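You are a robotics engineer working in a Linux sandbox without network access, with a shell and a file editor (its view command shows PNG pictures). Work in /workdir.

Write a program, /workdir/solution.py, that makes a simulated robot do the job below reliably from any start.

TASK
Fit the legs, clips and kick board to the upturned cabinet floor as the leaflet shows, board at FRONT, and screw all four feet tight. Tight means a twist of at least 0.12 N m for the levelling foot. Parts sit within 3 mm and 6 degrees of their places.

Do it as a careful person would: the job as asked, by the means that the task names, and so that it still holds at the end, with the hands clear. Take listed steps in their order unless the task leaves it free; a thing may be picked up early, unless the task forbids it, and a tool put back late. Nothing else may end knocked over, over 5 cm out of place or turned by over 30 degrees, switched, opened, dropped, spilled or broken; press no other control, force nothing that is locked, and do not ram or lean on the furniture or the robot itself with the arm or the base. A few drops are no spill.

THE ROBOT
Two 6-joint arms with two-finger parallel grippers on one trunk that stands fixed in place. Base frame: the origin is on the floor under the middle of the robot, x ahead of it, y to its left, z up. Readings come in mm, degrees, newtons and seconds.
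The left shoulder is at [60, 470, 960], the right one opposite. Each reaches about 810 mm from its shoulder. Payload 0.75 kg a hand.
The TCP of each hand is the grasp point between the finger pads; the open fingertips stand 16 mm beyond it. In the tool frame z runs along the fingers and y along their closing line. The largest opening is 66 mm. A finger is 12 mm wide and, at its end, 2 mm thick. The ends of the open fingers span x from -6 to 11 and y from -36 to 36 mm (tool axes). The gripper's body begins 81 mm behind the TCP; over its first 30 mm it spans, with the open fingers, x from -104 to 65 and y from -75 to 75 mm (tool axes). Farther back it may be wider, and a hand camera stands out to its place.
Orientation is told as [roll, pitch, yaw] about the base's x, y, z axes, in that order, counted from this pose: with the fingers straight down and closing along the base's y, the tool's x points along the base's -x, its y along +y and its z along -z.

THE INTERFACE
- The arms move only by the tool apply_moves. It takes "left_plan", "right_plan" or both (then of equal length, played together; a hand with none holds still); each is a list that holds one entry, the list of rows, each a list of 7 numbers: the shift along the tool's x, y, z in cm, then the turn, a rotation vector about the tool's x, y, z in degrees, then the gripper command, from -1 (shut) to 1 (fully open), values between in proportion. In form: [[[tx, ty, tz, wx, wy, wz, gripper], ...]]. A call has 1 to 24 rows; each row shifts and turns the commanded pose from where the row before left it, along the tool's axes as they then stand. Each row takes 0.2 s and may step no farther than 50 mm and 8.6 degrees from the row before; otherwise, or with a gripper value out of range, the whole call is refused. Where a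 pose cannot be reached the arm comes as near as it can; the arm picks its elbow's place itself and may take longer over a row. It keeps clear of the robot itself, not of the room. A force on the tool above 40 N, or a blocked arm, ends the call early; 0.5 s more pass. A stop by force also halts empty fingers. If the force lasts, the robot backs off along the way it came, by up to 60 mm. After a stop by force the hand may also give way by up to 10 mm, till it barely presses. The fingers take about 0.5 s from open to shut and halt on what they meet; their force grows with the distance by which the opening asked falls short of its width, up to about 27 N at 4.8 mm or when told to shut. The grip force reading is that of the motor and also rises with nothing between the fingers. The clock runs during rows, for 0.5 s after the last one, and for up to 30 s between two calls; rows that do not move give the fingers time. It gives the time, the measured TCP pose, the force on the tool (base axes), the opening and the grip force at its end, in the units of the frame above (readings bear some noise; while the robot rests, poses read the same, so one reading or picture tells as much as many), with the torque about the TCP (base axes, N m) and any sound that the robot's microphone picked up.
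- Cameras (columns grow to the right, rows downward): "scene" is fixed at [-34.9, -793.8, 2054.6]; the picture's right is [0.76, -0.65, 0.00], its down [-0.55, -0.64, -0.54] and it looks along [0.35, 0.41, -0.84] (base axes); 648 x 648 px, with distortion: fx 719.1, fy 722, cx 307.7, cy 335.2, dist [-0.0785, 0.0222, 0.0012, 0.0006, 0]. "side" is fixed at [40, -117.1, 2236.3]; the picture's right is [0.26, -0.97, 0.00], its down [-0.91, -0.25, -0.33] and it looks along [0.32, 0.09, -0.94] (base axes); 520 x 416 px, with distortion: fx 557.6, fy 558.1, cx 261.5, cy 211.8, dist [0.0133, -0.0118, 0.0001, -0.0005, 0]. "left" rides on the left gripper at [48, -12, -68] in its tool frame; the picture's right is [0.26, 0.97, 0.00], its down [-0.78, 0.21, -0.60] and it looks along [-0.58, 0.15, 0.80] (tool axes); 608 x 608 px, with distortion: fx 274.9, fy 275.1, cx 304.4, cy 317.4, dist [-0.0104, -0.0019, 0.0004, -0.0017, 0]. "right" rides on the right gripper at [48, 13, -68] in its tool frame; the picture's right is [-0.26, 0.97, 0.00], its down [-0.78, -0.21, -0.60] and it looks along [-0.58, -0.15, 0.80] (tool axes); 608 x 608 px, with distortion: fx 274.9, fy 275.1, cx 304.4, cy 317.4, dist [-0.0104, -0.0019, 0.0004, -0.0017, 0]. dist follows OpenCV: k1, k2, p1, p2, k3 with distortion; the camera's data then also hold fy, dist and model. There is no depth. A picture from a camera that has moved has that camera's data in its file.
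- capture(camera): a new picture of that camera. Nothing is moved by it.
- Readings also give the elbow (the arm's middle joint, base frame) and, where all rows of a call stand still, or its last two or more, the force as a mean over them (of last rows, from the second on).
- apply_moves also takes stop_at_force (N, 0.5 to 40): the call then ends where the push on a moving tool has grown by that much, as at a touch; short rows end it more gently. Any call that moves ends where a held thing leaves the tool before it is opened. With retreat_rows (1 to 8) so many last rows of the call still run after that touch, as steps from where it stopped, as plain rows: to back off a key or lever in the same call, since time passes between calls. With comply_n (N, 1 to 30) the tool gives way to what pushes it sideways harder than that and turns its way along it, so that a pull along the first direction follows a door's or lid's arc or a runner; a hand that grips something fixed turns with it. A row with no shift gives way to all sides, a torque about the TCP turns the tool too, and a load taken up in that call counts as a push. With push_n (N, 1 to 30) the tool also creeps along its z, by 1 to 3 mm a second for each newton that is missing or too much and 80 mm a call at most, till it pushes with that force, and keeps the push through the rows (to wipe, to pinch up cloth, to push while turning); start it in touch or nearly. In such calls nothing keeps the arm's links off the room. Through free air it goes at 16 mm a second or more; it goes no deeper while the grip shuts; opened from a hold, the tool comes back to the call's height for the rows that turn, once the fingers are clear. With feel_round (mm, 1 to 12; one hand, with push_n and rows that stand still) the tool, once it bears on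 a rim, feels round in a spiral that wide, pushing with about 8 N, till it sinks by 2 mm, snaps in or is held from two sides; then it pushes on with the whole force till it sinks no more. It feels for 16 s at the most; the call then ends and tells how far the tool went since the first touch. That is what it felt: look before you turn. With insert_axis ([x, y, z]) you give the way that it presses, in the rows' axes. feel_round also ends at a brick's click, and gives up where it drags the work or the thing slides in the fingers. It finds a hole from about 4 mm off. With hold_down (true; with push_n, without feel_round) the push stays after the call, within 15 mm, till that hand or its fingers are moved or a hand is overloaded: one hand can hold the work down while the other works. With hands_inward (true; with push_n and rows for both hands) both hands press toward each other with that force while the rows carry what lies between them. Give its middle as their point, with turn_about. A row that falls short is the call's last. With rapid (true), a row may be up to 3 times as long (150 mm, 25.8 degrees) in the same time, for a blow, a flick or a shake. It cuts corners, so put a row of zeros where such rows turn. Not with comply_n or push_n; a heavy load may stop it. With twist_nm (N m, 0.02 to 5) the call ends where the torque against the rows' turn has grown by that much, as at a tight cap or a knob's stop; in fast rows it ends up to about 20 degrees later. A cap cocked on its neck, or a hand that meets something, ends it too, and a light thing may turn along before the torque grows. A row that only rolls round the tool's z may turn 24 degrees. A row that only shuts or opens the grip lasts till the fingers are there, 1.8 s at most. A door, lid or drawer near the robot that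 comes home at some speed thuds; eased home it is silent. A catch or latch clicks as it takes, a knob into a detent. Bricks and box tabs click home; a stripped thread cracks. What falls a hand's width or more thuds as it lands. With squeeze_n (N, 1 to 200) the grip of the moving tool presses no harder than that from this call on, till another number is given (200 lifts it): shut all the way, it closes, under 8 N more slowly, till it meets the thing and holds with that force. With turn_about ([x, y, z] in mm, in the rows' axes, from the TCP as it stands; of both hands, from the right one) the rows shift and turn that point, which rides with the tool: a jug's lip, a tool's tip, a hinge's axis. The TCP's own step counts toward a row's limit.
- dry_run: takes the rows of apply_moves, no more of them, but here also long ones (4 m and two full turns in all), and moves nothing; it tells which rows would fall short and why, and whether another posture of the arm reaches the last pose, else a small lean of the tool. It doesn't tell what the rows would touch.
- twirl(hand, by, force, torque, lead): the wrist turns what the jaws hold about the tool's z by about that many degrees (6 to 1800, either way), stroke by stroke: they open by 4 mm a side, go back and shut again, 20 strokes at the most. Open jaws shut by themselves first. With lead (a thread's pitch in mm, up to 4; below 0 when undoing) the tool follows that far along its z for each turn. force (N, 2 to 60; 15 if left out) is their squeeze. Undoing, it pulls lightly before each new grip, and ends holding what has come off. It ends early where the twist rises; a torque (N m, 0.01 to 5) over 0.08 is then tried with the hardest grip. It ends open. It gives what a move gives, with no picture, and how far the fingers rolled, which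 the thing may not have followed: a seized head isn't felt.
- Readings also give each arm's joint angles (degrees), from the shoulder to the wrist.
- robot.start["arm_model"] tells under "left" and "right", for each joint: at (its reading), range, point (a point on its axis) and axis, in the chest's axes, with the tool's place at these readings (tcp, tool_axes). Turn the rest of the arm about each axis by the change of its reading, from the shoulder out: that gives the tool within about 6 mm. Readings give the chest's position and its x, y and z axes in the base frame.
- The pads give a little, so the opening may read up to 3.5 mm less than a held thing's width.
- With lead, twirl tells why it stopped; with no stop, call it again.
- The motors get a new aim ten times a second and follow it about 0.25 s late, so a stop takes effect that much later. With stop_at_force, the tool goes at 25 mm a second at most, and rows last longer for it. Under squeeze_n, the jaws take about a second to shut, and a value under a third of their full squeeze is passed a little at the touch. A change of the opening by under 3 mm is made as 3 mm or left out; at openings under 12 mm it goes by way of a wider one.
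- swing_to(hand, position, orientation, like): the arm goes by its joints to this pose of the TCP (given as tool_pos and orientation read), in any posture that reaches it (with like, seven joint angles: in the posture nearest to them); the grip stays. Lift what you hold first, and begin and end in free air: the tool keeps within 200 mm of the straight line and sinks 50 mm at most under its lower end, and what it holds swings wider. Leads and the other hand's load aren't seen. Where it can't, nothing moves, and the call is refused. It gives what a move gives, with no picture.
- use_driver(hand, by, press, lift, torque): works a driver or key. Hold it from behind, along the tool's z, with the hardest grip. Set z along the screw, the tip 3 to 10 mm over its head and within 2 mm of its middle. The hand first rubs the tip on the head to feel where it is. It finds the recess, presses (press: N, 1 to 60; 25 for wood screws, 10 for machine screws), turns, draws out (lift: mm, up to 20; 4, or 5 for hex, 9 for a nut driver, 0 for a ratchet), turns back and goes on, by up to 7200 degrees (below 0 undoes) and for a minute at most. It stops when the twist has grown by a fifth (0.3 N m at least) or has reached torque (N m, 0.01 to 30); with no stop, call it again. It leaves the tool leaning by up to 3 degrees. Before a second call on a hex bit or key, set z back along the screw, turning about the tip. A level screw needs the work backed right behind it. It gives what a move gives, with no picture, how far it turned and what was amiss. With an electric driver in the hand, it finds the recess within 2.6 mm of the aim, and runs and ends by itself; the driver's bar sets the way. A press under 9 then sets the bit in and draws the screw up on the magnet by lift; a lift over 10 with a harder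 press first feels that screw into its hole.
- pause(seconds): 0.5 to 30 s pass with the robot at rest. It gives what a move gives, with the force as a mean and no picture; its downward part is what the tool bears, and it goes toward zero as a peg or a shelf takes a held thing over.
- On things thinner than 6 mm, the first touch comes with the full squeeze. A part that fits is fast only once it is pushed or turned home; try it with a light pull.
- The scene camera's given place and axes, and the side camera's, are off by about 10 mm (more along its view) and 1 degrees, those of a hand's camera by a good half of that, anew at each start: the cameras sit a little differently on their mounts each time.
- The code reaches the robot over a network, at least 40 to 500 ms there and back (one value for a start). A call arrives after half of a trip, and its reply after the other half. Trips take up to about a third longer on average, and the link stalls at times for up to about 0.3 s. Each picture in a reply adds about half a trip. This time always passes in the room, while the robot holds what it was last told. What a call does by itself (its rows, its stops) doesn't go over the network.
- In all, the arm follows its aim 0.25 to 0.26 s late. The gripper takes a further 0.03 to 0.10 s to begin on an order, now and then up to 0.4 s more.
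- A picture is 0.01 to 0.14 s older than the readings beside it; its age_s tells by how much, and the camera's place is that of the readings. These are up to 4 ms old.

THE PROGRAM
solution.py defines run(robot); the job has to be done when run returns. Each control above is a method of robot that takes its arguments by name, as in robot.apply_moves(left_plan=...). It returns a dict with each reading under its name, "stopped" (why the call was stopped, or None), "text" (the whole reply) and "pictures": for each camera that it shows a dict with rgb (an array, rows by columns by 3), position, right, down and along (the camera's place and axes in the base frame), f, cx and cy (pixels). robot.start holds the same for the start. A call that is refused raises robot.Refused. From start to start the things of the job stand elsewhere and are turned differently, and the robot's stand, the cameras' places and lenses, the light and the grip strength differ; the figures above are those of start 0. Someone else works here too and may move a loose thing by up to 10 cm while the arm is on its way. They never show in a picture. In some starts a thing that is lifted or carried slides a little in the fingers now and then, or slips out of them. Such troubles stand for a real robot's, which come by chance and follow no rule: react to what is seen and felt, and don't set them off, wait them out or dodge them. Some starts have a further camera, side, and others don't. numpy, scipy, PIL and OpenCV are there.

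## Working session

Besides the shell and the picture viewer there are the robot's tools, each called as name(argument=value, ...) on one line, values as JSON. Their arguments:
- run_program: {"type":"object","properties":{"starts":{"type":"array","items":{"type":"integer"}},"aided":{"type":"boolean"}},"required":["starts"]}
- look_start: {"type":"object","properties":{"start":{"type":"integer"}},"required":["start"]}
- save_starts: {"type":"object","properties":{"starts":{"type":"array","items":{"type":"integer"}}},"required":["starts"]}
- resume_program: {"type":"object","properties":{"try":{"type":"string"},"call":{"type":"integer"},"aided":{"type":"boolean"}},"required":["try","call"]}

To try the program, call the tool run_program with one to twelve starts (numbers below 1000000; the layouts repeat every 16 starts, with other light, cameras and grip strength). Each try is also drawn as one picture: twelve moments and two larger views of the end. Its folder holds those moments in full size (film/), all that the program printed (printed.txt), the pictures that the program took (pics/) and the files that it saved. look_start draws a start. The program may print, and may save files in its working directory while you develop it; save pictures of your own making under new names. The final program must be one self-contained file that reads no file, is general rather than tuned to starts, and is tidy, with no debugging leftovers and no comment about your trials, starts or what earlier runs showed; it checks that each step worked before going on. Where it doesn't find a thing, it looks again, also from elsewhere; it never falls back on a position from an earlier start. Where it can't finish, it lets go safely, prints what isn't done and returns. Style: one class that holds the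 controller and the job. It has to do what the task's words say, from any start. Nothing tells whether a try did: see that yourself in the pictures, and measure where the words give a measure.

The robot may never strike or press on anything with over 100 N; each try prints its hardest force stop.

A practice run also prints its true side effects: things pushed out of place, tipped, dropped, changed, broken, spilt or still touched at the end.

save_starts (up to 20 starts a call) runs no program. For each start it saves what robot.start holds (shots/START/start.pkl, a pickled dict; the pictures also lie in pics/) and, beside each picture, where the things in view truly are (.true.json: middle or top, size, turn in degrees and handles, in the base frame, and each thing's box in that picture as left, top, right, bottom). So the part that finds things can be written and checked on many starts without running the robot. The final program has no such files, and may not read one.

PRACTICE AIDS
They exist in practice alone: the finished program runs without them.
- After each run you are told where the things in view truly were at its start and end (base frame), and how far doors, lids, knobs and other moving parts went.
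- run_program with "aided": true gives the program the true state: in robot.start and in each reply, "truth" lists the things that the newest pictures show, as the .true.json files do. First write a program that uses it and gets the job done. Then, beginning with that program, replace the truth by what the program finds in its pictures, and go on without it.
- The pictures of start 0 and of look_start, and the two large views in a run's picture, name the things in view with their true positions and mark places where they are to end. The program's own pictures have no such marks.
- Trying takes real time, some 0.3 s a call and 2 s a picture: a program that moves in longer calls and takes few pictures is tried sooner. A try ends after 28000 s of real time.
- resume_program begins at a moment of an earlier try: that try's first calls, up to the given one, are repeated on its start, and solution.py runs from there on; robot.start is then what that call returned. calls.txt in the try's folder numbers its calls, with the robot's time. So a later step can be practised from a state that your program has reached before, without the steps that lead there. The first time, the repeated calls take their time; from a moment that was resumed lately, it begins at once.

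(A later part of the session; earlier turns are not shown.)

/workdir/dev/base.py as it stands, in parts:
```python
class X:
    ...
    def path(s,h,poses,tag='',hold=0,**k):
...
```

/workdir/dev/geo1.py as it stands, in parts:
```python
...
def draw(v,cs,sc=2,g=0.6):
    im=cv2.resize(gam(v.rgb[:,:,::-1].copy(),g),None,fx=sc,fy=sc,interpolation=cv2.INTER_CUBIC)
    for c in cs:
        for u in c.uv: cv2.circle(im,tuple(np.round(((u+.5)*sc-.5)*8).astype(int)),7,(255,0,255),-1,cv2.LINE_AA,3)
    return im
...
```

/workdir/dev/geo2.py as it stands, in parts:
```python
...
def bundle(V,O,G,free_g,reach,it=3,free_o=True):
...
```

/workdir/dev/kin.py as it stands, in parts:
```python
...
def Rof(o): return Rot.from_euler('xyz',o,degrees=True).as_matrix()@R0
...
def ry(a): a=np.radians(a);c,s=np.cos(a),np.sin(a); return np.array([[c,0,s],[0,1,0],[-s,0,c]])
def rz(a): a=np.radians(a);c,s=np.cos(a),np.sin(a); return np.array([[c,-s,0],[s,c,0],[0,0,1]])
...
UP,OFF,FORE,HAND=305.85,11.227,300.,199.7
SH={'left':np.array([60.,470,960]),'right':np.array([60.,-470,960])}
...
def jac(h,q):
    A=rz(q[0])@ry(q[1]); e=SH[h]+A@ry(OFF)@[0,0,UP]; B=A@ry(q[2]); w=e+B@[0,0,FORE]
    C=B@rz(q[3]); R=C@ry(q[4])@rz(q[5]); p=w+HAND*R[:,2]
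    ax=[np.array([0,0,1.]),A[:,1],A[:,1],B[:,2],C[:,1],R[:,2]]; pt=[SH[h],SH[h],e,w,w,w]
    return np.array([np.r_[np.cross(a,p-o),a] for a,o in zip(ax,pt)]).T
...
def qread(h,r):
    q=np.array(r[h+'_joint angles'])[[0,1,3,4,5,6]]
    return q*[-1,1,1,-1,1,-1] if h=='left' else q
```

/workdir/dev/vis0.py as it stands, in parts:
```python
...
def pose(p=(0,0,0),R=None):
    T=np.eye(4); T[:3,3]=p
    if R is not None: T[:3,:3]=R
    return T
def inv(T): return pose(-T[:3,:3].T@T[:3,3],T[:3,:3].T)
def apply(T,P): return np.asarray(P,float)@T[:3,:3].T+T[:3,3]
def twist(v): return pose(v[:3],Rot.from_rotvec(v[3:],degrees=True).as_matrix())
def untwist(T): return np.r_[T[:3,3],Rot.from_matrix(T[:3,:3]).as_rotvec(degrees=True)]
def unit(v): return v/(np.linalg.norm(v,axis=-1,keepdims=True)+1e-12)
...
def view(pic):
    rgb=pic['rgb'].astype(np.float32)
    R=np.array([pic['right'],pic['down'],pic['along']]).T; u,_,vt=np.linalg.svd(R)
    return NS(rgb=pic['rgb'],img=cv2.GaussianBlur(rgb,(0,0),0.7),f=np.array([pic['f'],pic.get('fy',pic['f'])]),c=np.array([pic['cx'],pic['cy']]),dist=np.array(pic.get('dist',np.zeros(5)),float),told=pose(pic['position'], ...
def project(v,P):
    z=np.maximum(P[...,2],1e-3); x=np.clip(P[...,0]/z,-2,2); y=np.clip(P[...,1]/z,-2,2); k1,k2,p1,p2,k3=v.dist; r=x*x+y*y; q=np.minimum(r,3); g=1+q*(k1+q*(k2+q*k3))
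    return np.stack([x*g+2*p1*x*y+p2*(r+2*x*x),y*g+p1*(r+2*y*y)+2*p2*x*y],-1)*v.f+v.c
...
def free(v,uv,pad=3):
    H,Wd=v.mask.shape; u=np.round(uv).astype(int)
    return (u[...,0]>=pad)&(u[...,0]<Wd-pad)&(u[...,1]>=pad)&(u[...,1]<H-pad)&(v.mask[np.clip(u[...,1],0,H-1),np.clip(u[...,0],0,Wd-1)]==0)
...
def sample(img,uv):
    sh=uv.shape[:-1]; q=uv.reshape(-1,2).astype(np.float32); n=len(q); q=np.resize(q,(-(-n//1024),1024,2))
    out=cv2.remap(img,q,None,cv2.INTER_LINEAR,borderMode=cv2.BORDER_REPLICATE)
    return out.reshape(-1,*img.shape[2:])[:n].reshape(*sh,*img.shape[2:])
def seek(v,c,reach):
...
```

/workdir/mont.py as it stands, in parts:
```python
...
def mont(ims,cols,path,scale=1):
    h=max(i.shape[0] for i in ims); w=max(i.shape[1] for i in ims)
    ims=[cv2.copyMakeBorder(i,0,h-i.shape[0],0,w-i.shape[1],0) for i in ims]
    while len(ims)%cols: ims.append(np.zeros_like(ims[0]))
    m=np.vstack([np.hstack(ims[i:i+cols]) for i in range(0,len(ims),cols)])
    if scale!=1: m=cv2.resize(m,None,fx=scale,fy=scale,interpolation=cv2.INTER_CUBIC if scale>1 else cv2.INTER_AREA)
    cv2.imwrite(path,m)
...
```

View /workdir/v/a.png

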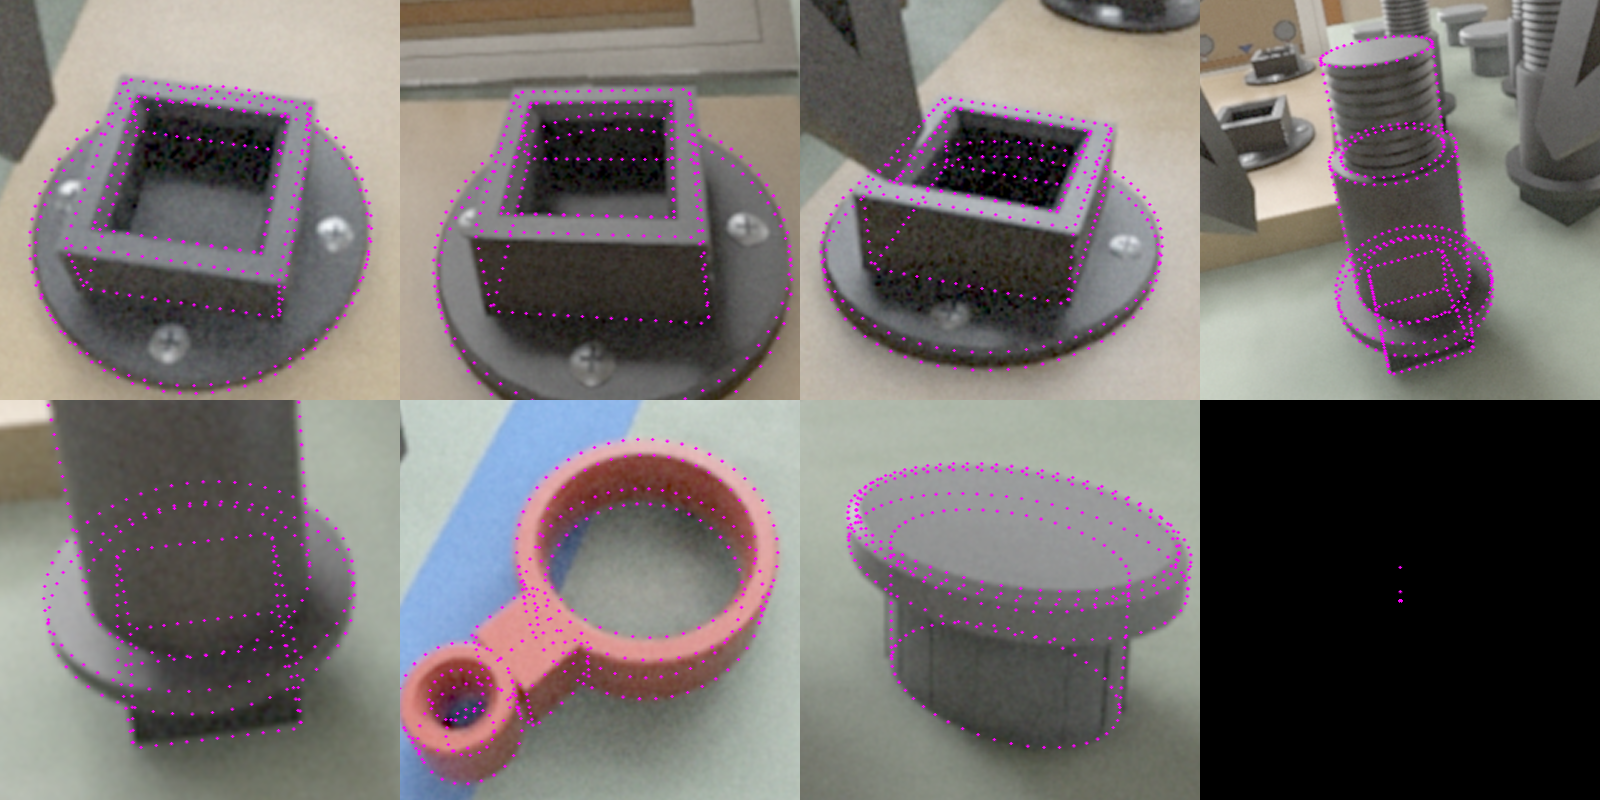

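```bash
cd /workdir
cat > dev/geo4.py <<'E'
import sys; sys.path[:0]=['dev','.']
from geo2 import *
V,O,G=pickle.load(open('ba.pkl','rb'))
G.update(so=17,hb=22,pt=18,sp=12,sh=16,hf=20,hl=60,fz=28,eb=3.5)
for r in (4,3,2): bundle(V,O,G,'sxf sxr sy rb tx0 tx1 ty rf rl rt fr fs cr cb ce er bt bx pw pz0 pz1 aw az0 az1 ay py pr pb'.split(),r,2)
print({k:round(float(x),2) for k,x in G.items()})
pickle.dump((V,O,G),open('ba2.pkl','wb'))
E
python3 dev/geo4.py
cat > dev/err1.py <<'E'
import sys; sys.path[:0]=['dev','.']
from geo2 import *
from scipy.optimize import least_squares
V,O,G=pickle.load(open('ba2.pkl','rb'))
def grav(h,q):
    A=rz(q[0])@ry(q[1]); e=SH[h]+A@ry(OFF)@[0,0,UP]; B=A@ry(q[2]); w=e+B@[0,0,FORE]; C=B@rz(q[3]); R=C@ry(q[4])@rz(q[5])
    ax=[np.array([0,0,1.]),A[:,1],A[:,1],B[:,2],C[:,1],R[:,2]]; pt=[SH[h],SH[h],e,w,w,w]
    ms=[(1,.8,SH[h]+.7*(e-SH[h])),(2,.75,e+.6*(w-e)),(5,.75,w+80*R[:,2])]
    return np.array([sum(m*9.81e-3*np.cross(c-pt[j],[0,0,-1])@ax[j] for k,m,c in ms if k>=j) for j in range(6)])
for h in ('left','right'):
    D=[v for v in V if v.h==h and v.i not in (16,17,18)]
    for v in D:
        v.T=pose(v.read[h+'_tool_pos'],Rof(v.read[h+'_orientation'])); v.q=qread(h,v.read); v.X=inv(v.T)@v.told; v.g=grav(h,v.q)
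    print(untwist(D[0].X),untwist(D[5].X))
    for mode in (0,1,2):
        def f(x):
            r=[]
            for v in D:
                dq=x[6:12]*(mode>0)+x[12:18]*v.g*(mode>1); d=jac(h,v.q)@np.radians(dq)
                T=pose(v.T[:3,3]+d[:3],Rot.from_rotvec(d[3:]).as_matrix()@v.T[:3,:3])
                r.append(untwist(inv(T@v.X@twist(x[:6]))@v.C)*[1,1,1,4,4,4])
            return np.r_[np.ravel(r),0.05*x]
        s=least_squares(f,np.zeros(18)); r=s.fun[:-18].reshape(-1,6)/[1,1,1,4,4,4]
        print(h,mode,s.x[:6],s.x[6:12],s.x[12:],'rms',r.std(0))
    print(r.round(2))
E
python3 dev/err1.py
```

```text
4 med 0.311 14671
3 med 0.286 13847
2 med 0.235 12289
{'sxf': -58.34, 'sxr': 87.8, 'sy': 105.03, 'rb': 30.55, 'hb': 22.0, 'so': 17.0, 'st': 38.0, 'pt': 18.0, 'tx0': -99.99, 'tx1': -78.33, 'ty': 19.74, 'sp': 12.0, 'sh': 16.0, 'rf': 21.83, 'hf': 20.0, 'rl': 15.63, 'hl': 60.0, 'rt': 12.47, 'fr': 25.57, 'fz': 28.0, 'fs': 18.29, 'cr': 20.06, 'cb': 16.85, 'ce': -35.85, 'er': 7.4, 'eb': 3.5, 'nw': 5.84, 'bt': 15.23, 'bx': 105.65, 'pw': 11.28, 'pz0': 45.61, 'pz1': 64.43, 'aw': 7.92, 'az0': 38.36, 'az1': 46.71, 'ay': 13.87, 'py': 9.9, 'pr': 2.82, 'pb': 28.0, 'bo': 0.0}
[ 47.19 -12.82 -68.12 -31.03 -23.96  72.48] [ 47.22 -13.22 -67.54 -31.18 -24.15  72.32]
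left 0 [-2.05 -5.46 -0.84  0.59 -0.23 -2.05] [0. 0. 0. 0. 0. 0.] [0. 0. 0. 0. 0. 0.] rms [0.82 0.57 1.24 0.69 0.45 0.34]
left 1 [-8.66 -5.69  0.54  0.3   5.52 -8.05] [ 0.18 -0.3   0.3  -1.12 -0.9   8.8 ] [0. 0. 0. 0. 0. 0.] rms [0.86 0.87 0.9  0.17 0.14 0.11]
left 2 [-5.09 -5.94  0.09  0.3   3.18 -4.87] [ 0.2  -0.24 -0.04 -1.15 -0.86  4.9 ] [-0.   -0.01  0.1   0.43 -0.99  0.  ] rms [0.83 0.83 0.93 0.18 0.13 0.09]
[[ 0.2  -0.14 -1.5   0.04 -0.12 -0.08]
 [-0.37 -0.58 -0.72  0.12  0.03 -0.05]
 [-0.32 -1.53 -0.28 -0.08 -0.11  0.02]
 [ 0.15 -1.84 -0.23 -0.1  -0.08 -0.01]
 [-1.23 -0.18 -0.92 -0.03  0.08 -0.08]
 [-0.15 -0.55 -0.47 -0.63 -0.18 -0.03]
 [-0.95 -0.54 -0.93  0.1   0.11  0.02]
 [-0.79  0.77  0.4   0.08  0.16  0.16]
 [-0.68  0.92  0.05  0.16  0.13  0.09]
 [ 0.05  0.91  1.    0.2   0.09  0.04]
 [-0.5   0.99 -0.59  0.    0.25  0.01]
 [ 0.48 -0.04  0.44 -0.03 -0.    0.07]
 [-0.71 -0.8   0.29  0.04  0.08  0.15]
 [ 1.54  0.6   2.6   0.07 -0.11 -0.2 ]
 [ 0.51  0.48  1.18 -0.1   0.15  0.03]
 [ 1.19  0.24 -0.7   0.13 -0.25  0.04]
 [-0.3   0.18 -0.05  0.   -0.1  -0.12]
 [ 1.87  1.09  0.43  0.02 -0.13 -0.05]]
[ 47.73  12.46 -67.76 -25.64 -33.36 100.86] [ 47.82  12.3  -67.82 -25.69 -33.37 100.81]
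right 0 [ 2.68  3.52 -2.29 -0.19  1.27  0.43] [0. 0. 0. 0. 0. 0.] [0. 0. 0. 0. 0. 0.] rms [1.52 0.81 1.67 0.45 0.26 0.21]
right 1 [-1.22  2.27 -4.33  0.24  1.73 -2.03] [-0.18  0.19 -0.26  0.67 -1.11  1.78] [0. 0. 0. 0. 0. 0.] rms [1.11 0.85 0.91 0.12 0.12 0.12]
right 2 [-2.31  2.55 -4.28  0.22  3.21 -3.95] [-0.27 -0.16 -0.4   0.63 -1.16  4.08] [-0.    0.03  0.11  1.69 -0.84  0.  ] rms [1.04 0.84 0.72 0.12 0.13 0.09]
[[ 0.57  1.07 -0.14  0.23  0.05  0.01]
 [ 0.61 -0.39  0.11  0.13  0.04  0.  ]
 [ 0.64 -0.12  0.11  0.11 -0.1   0.02]
 [-0.31 -0.6  -0.37  0.04  0.02 -0.07]
 [ 0.62 -0.55 -0.96 -0.14 -0.06  0.01]
 [ 0.04  0.35 -0.98 -0.2   0.1   0.24]
 [ 0.42 -0.67 -0.75  0.09 -0.05 -0.05]
 [-1.64 -0.9   0.93 -0.08  0.1   0.05]
 [-1.58 -0.9   1.57 -0.11  0.15 -0.06]
 [-1.77  0.62 -0.12  0.01  0.18  0.05]
 [ 1.08  2.    0.49 -0.08 -0.26 -0.18]
 [ 1.31  0.1   0.11  0.01 -0.18 -0.01]]
```

```bash
cd /workdir; cat > dev/fing.py <<'E'
import sys; sys.path[:0]=['dev','.']
from geo2 import *
def lines(f,w):
    xa,xb,th,k1,k2,k3,k4=f; a=w/2; P=[];D=[];S=[]
    for sg in (1,-1):
        for p,d,L0,L1,n,ins in (((xa,a,16),(-k1,k4,-1),1.5,45,30,(3,1,-2)),((xb,a+th,16),(k2,k3,-1),1.5,28,30,(-3,0,-1)),((xa,a,16),(1,0,0),1.5,xb-xa-1.5,8,(0,0.3,-3))):
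            m=np.array([1,sg,1]); t=np.linspace(L0,L1,n)[:,None]
            P.append((np.array(p)+t*d)*m); D.append(np.tile(unit(np.array(d,float))*m,(n,1))); S.append(np.tile(np.array(ins)*m,(n,1)))
    return np.vstack(P),np.vstack(D),np.vstack(S)
def fedges(v,f,X,reach):
    P,D,S=lines(f,v.w); T=inv(X); uv=project(v,apply(T,P)); t=unit(project(v,apply(T,P+.1*D))-uv); n=np.c_[-t[:,1],t[:,0]]
    n*=-np.sign(((project(v,apply(T,P+.1*S))-uv)*n).sum(1))[:,None]
    c=NS(uv=uv,n=n,w=np.ones((len(uv),3))/3); d,s=seek(v,c,reach); c.t=uv+d[:,None]*n; c.s=s*free(v,uv); return c
if __name__=='__main__':
    P=pickle.load(open('geo.pkl','rb')); cams=[]
    def mk(p,r,h):
        v=view(p); v.w=r[h+'_width']; v.X=inv(pose(r[h+'_tool_pos'],Rof(r[h+'_orientation'])))@v.told; return v
    for h in ('left','right'):
        vs=[mk(e['pics'][h],e['read'],h) for e in P if h in e['pics']]; vs=[v for v in vs if v.w>10]; cams.append(NS(vs=vs[:2]*3+vs[2:8],X0=vs[0].X,e=np.zeros(6)))
    for s in range(1,16):
        st=pickle.load(open(f'shots/{s}/start.pkl','rb'))
        for h in ('left','right'):
            v=mk(st['pictures'][h],st,h); cams.append(NS(vs=[v],X0=v.X,e=np.zeros(6)))
    f=np.array([-5,6,2,0.1,0.25,0.3,0.])
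    def search(c):
        rng=np.random.default_rng(0); v=c.vs[-1]; ed=fedges(v,f,c.X0,2); Pc=apply(inv(c.X0),lines(f,v.w)[0])
        mu=np.zeros(6); best=mu; sg=np.array([5,5,5,.5,.5,.5])
        for it in range(10):
            L=np.log(cv2.GaussianBlur(v.img.mean(2),(0,0),4 if it<4 else 2)+10); gx=cv2.Sobel(L,cv2.CV_32F,1,0)/8; gy=cv2.Sobel(L,cv2.CV_32F,0,1)/8
            X=mu+rng.normal(size=(1500,6))*sg; X[0]=best; R=Rot.from_rotvec(X[:,3:],degrees=True).as_matrix()
            U=project(v,np.einsum('kji,knj->kni',R,Pc[None]-X[:,None,:3]))
            s=np.tanh((sample(gx,U)*ed.n[:,0]+sample(gy,U)*ed.n[:,1])/0.04).sum(1); o=np.argsort(-s)[:25]; best=X[o[0]]; mu=X[o].mean(0); sg=.5*sg+.5*X[o].std(0)
        c.e=best
    for rnd in range(2):
      for c in cams: search(c)
      for reach in (12,8,6,4,3,2,2):
        N=7+6*len(cams); H=np.zeros((N,N)); b=np.zeros(N)
        for i,c in enumerate(cams):
            rs=[]
            for v in c.vs:
                ed=fedges(v,f,c.X0@twist(c.e),reach)
                F=lambda f,e:((project(v,apply(inv(c.X0@twist(e)),lines(f,v.w)[0]))-ed.t)*ed.n).sum(1)
                r=F(f,c.e); J=np.zeros((len(r),N))
                for a in range(7): J[:,a]=(F(f+1e-4*np.eye(7)[a],c.e)-r)/1e-4
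                for a in range(6): J[:,7+6*i+a]=(F(f,c.e+1e-4*np.eye(6)[a])-r)/1e-4
                w=np.minimum(ed.s/.15,1)/(1+(r/(.25*reach))**2); H+=J.T@(J*w[:,None]); b+=J.T@(w*r); rs+=list(np.where(ed.s>0,np.abs(r),9)); v.ed=ed
            pr=np.array([1/16]*3+[4.]*3); sl=slice(7+6*i,13+6*i); H[sl,sl]+=np.diag(pr); b[sl]+=pr*c.e; c.q=np.mean(np.array(rs)<.7)
        dx=-np.linalg.solve(H+1e-3*np.eye(N),b); f+=dx[:7]
        for i,c in enumerate(cams): c.e=c.e+dx[7+6*i:13+6*i]
      print(f.round(4).tolist())
    for c in cams: print(c.e,round(c.q,2))
    E=np.array([c.e for c in cams]); print(E.mean(0),E.std(0))
    mont([draw(v,[v.ed],1)[200:] for v in (cams[0].vs[0],cams[0].vs[1],cams[1].vs[0],cams[1].vs[1],cams[5].vs[0],cams[6].vs[0])],3,'v/a.png',0.8)
E
python3 dev/fing.py
```

```text
[-0.7723, 8.929, 2.1462, 0.3576, 0.204, 0.425, 0.0974]
[-0.4913, 9.2173, 2.1249, 0.3589, 0.2032, 0.4256, 0.0978]
[-1.69 -6.63  0.87  0.45  0.32 -0.38] 0.88
[ 1.82  2.9   0.89 -0.02  0.1  -0.19] 0.85
[ 3.7   0.13  0.56 -0.41  0.42  0.12] 0.86
[-0.67 -0.53 -1.42  0.02 -0.05  0.09] 0.72
[-1.01  7.03  3.19 -0.06  0.33 -0.14] 0.95
[ 5.63 -8.54 12.82  0.87 -1.41  1.46] 0.73
[-2.15  9.29  1.7   0.13 -0.18 -0.51] 0.98
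[ 1.8  -6.22 -3.48 -0.13 -0.53  0.01] 0.93
[-2.35  0.4   7.73  0.04  0.34 -0.43] 0.96
[ 1.55 -2.83  7.83 -0.28 -0.21 -0.28] 0.89
[-5.57 -8.67 15.93  0.08  0.16  0.59] 0.88
[-2.89 -0.56  4.47  0.02  0.95 -0.69] 0.71
[ 1.94 -3.12 -4.31 -0.19 -0.   -0.64] 0.95
[ 2.12 -4.68  8.59  0.19  0.32  0.21] 0.84
[-0.61  1.95 -3.84  0.28 -0.04 -0.31] 0.92
[  3.11 -10.3   11.78   0.28  -0.59   0.97] 0.87
[ -1.68   4.08 -10.98  -0.21  -0.02  -0.09] 0.91
[-3.08 -6.9   0.67  0.67 -0.17  0.48] 0.9
[-0.97 -1.32 18.55 -0.16 -0.05 -0.3 ] 0.9
[ 4.4  -1.81  4.03 -0.06  0.01  0.11] 0.86
[ 1.76 -0.16 14.43  0.05  0.61  0.18] 0.95
[-4.48  0.29 -2.87 -0.55 -0.21  0.31] 0.95
[ -7.08  -1.94 -14.31   0.17   0.    -0.08] 0.96
[ 2.75 -0.29 -2.05 -0.19  0.05 -0.87] 0.91
[ 3.3  -2.36  2.5   0.18  0.11 -0.22] 0.94
[ 1.13 -7.42 10.69  0.16 -1.54  1.54] 0.65
[ 3.72  0.65  6.26 -0.21  0.63 -0.48] 0.96
[ 5.13 -5.48  8.56  0.01 -1.33  1.74] 0.69
[ -0.91  -0.07 -11.59  -0.28   0.36   0.17] 0.93
[-2.    0.9  -9.    0.2   0.13 -0.23] 0.95
[-0.61 -3.76 -3.99  0.04 -0.17  0.01] 0.96
[-3.09 -3.01 -5.43 -0.45  0.18 -0.17] 0.96
[ 0.09 -1.84  2.15  0.02 -0.05  0.06] [3.1  4.35 8.08 0.29 0.54 0.61]
```

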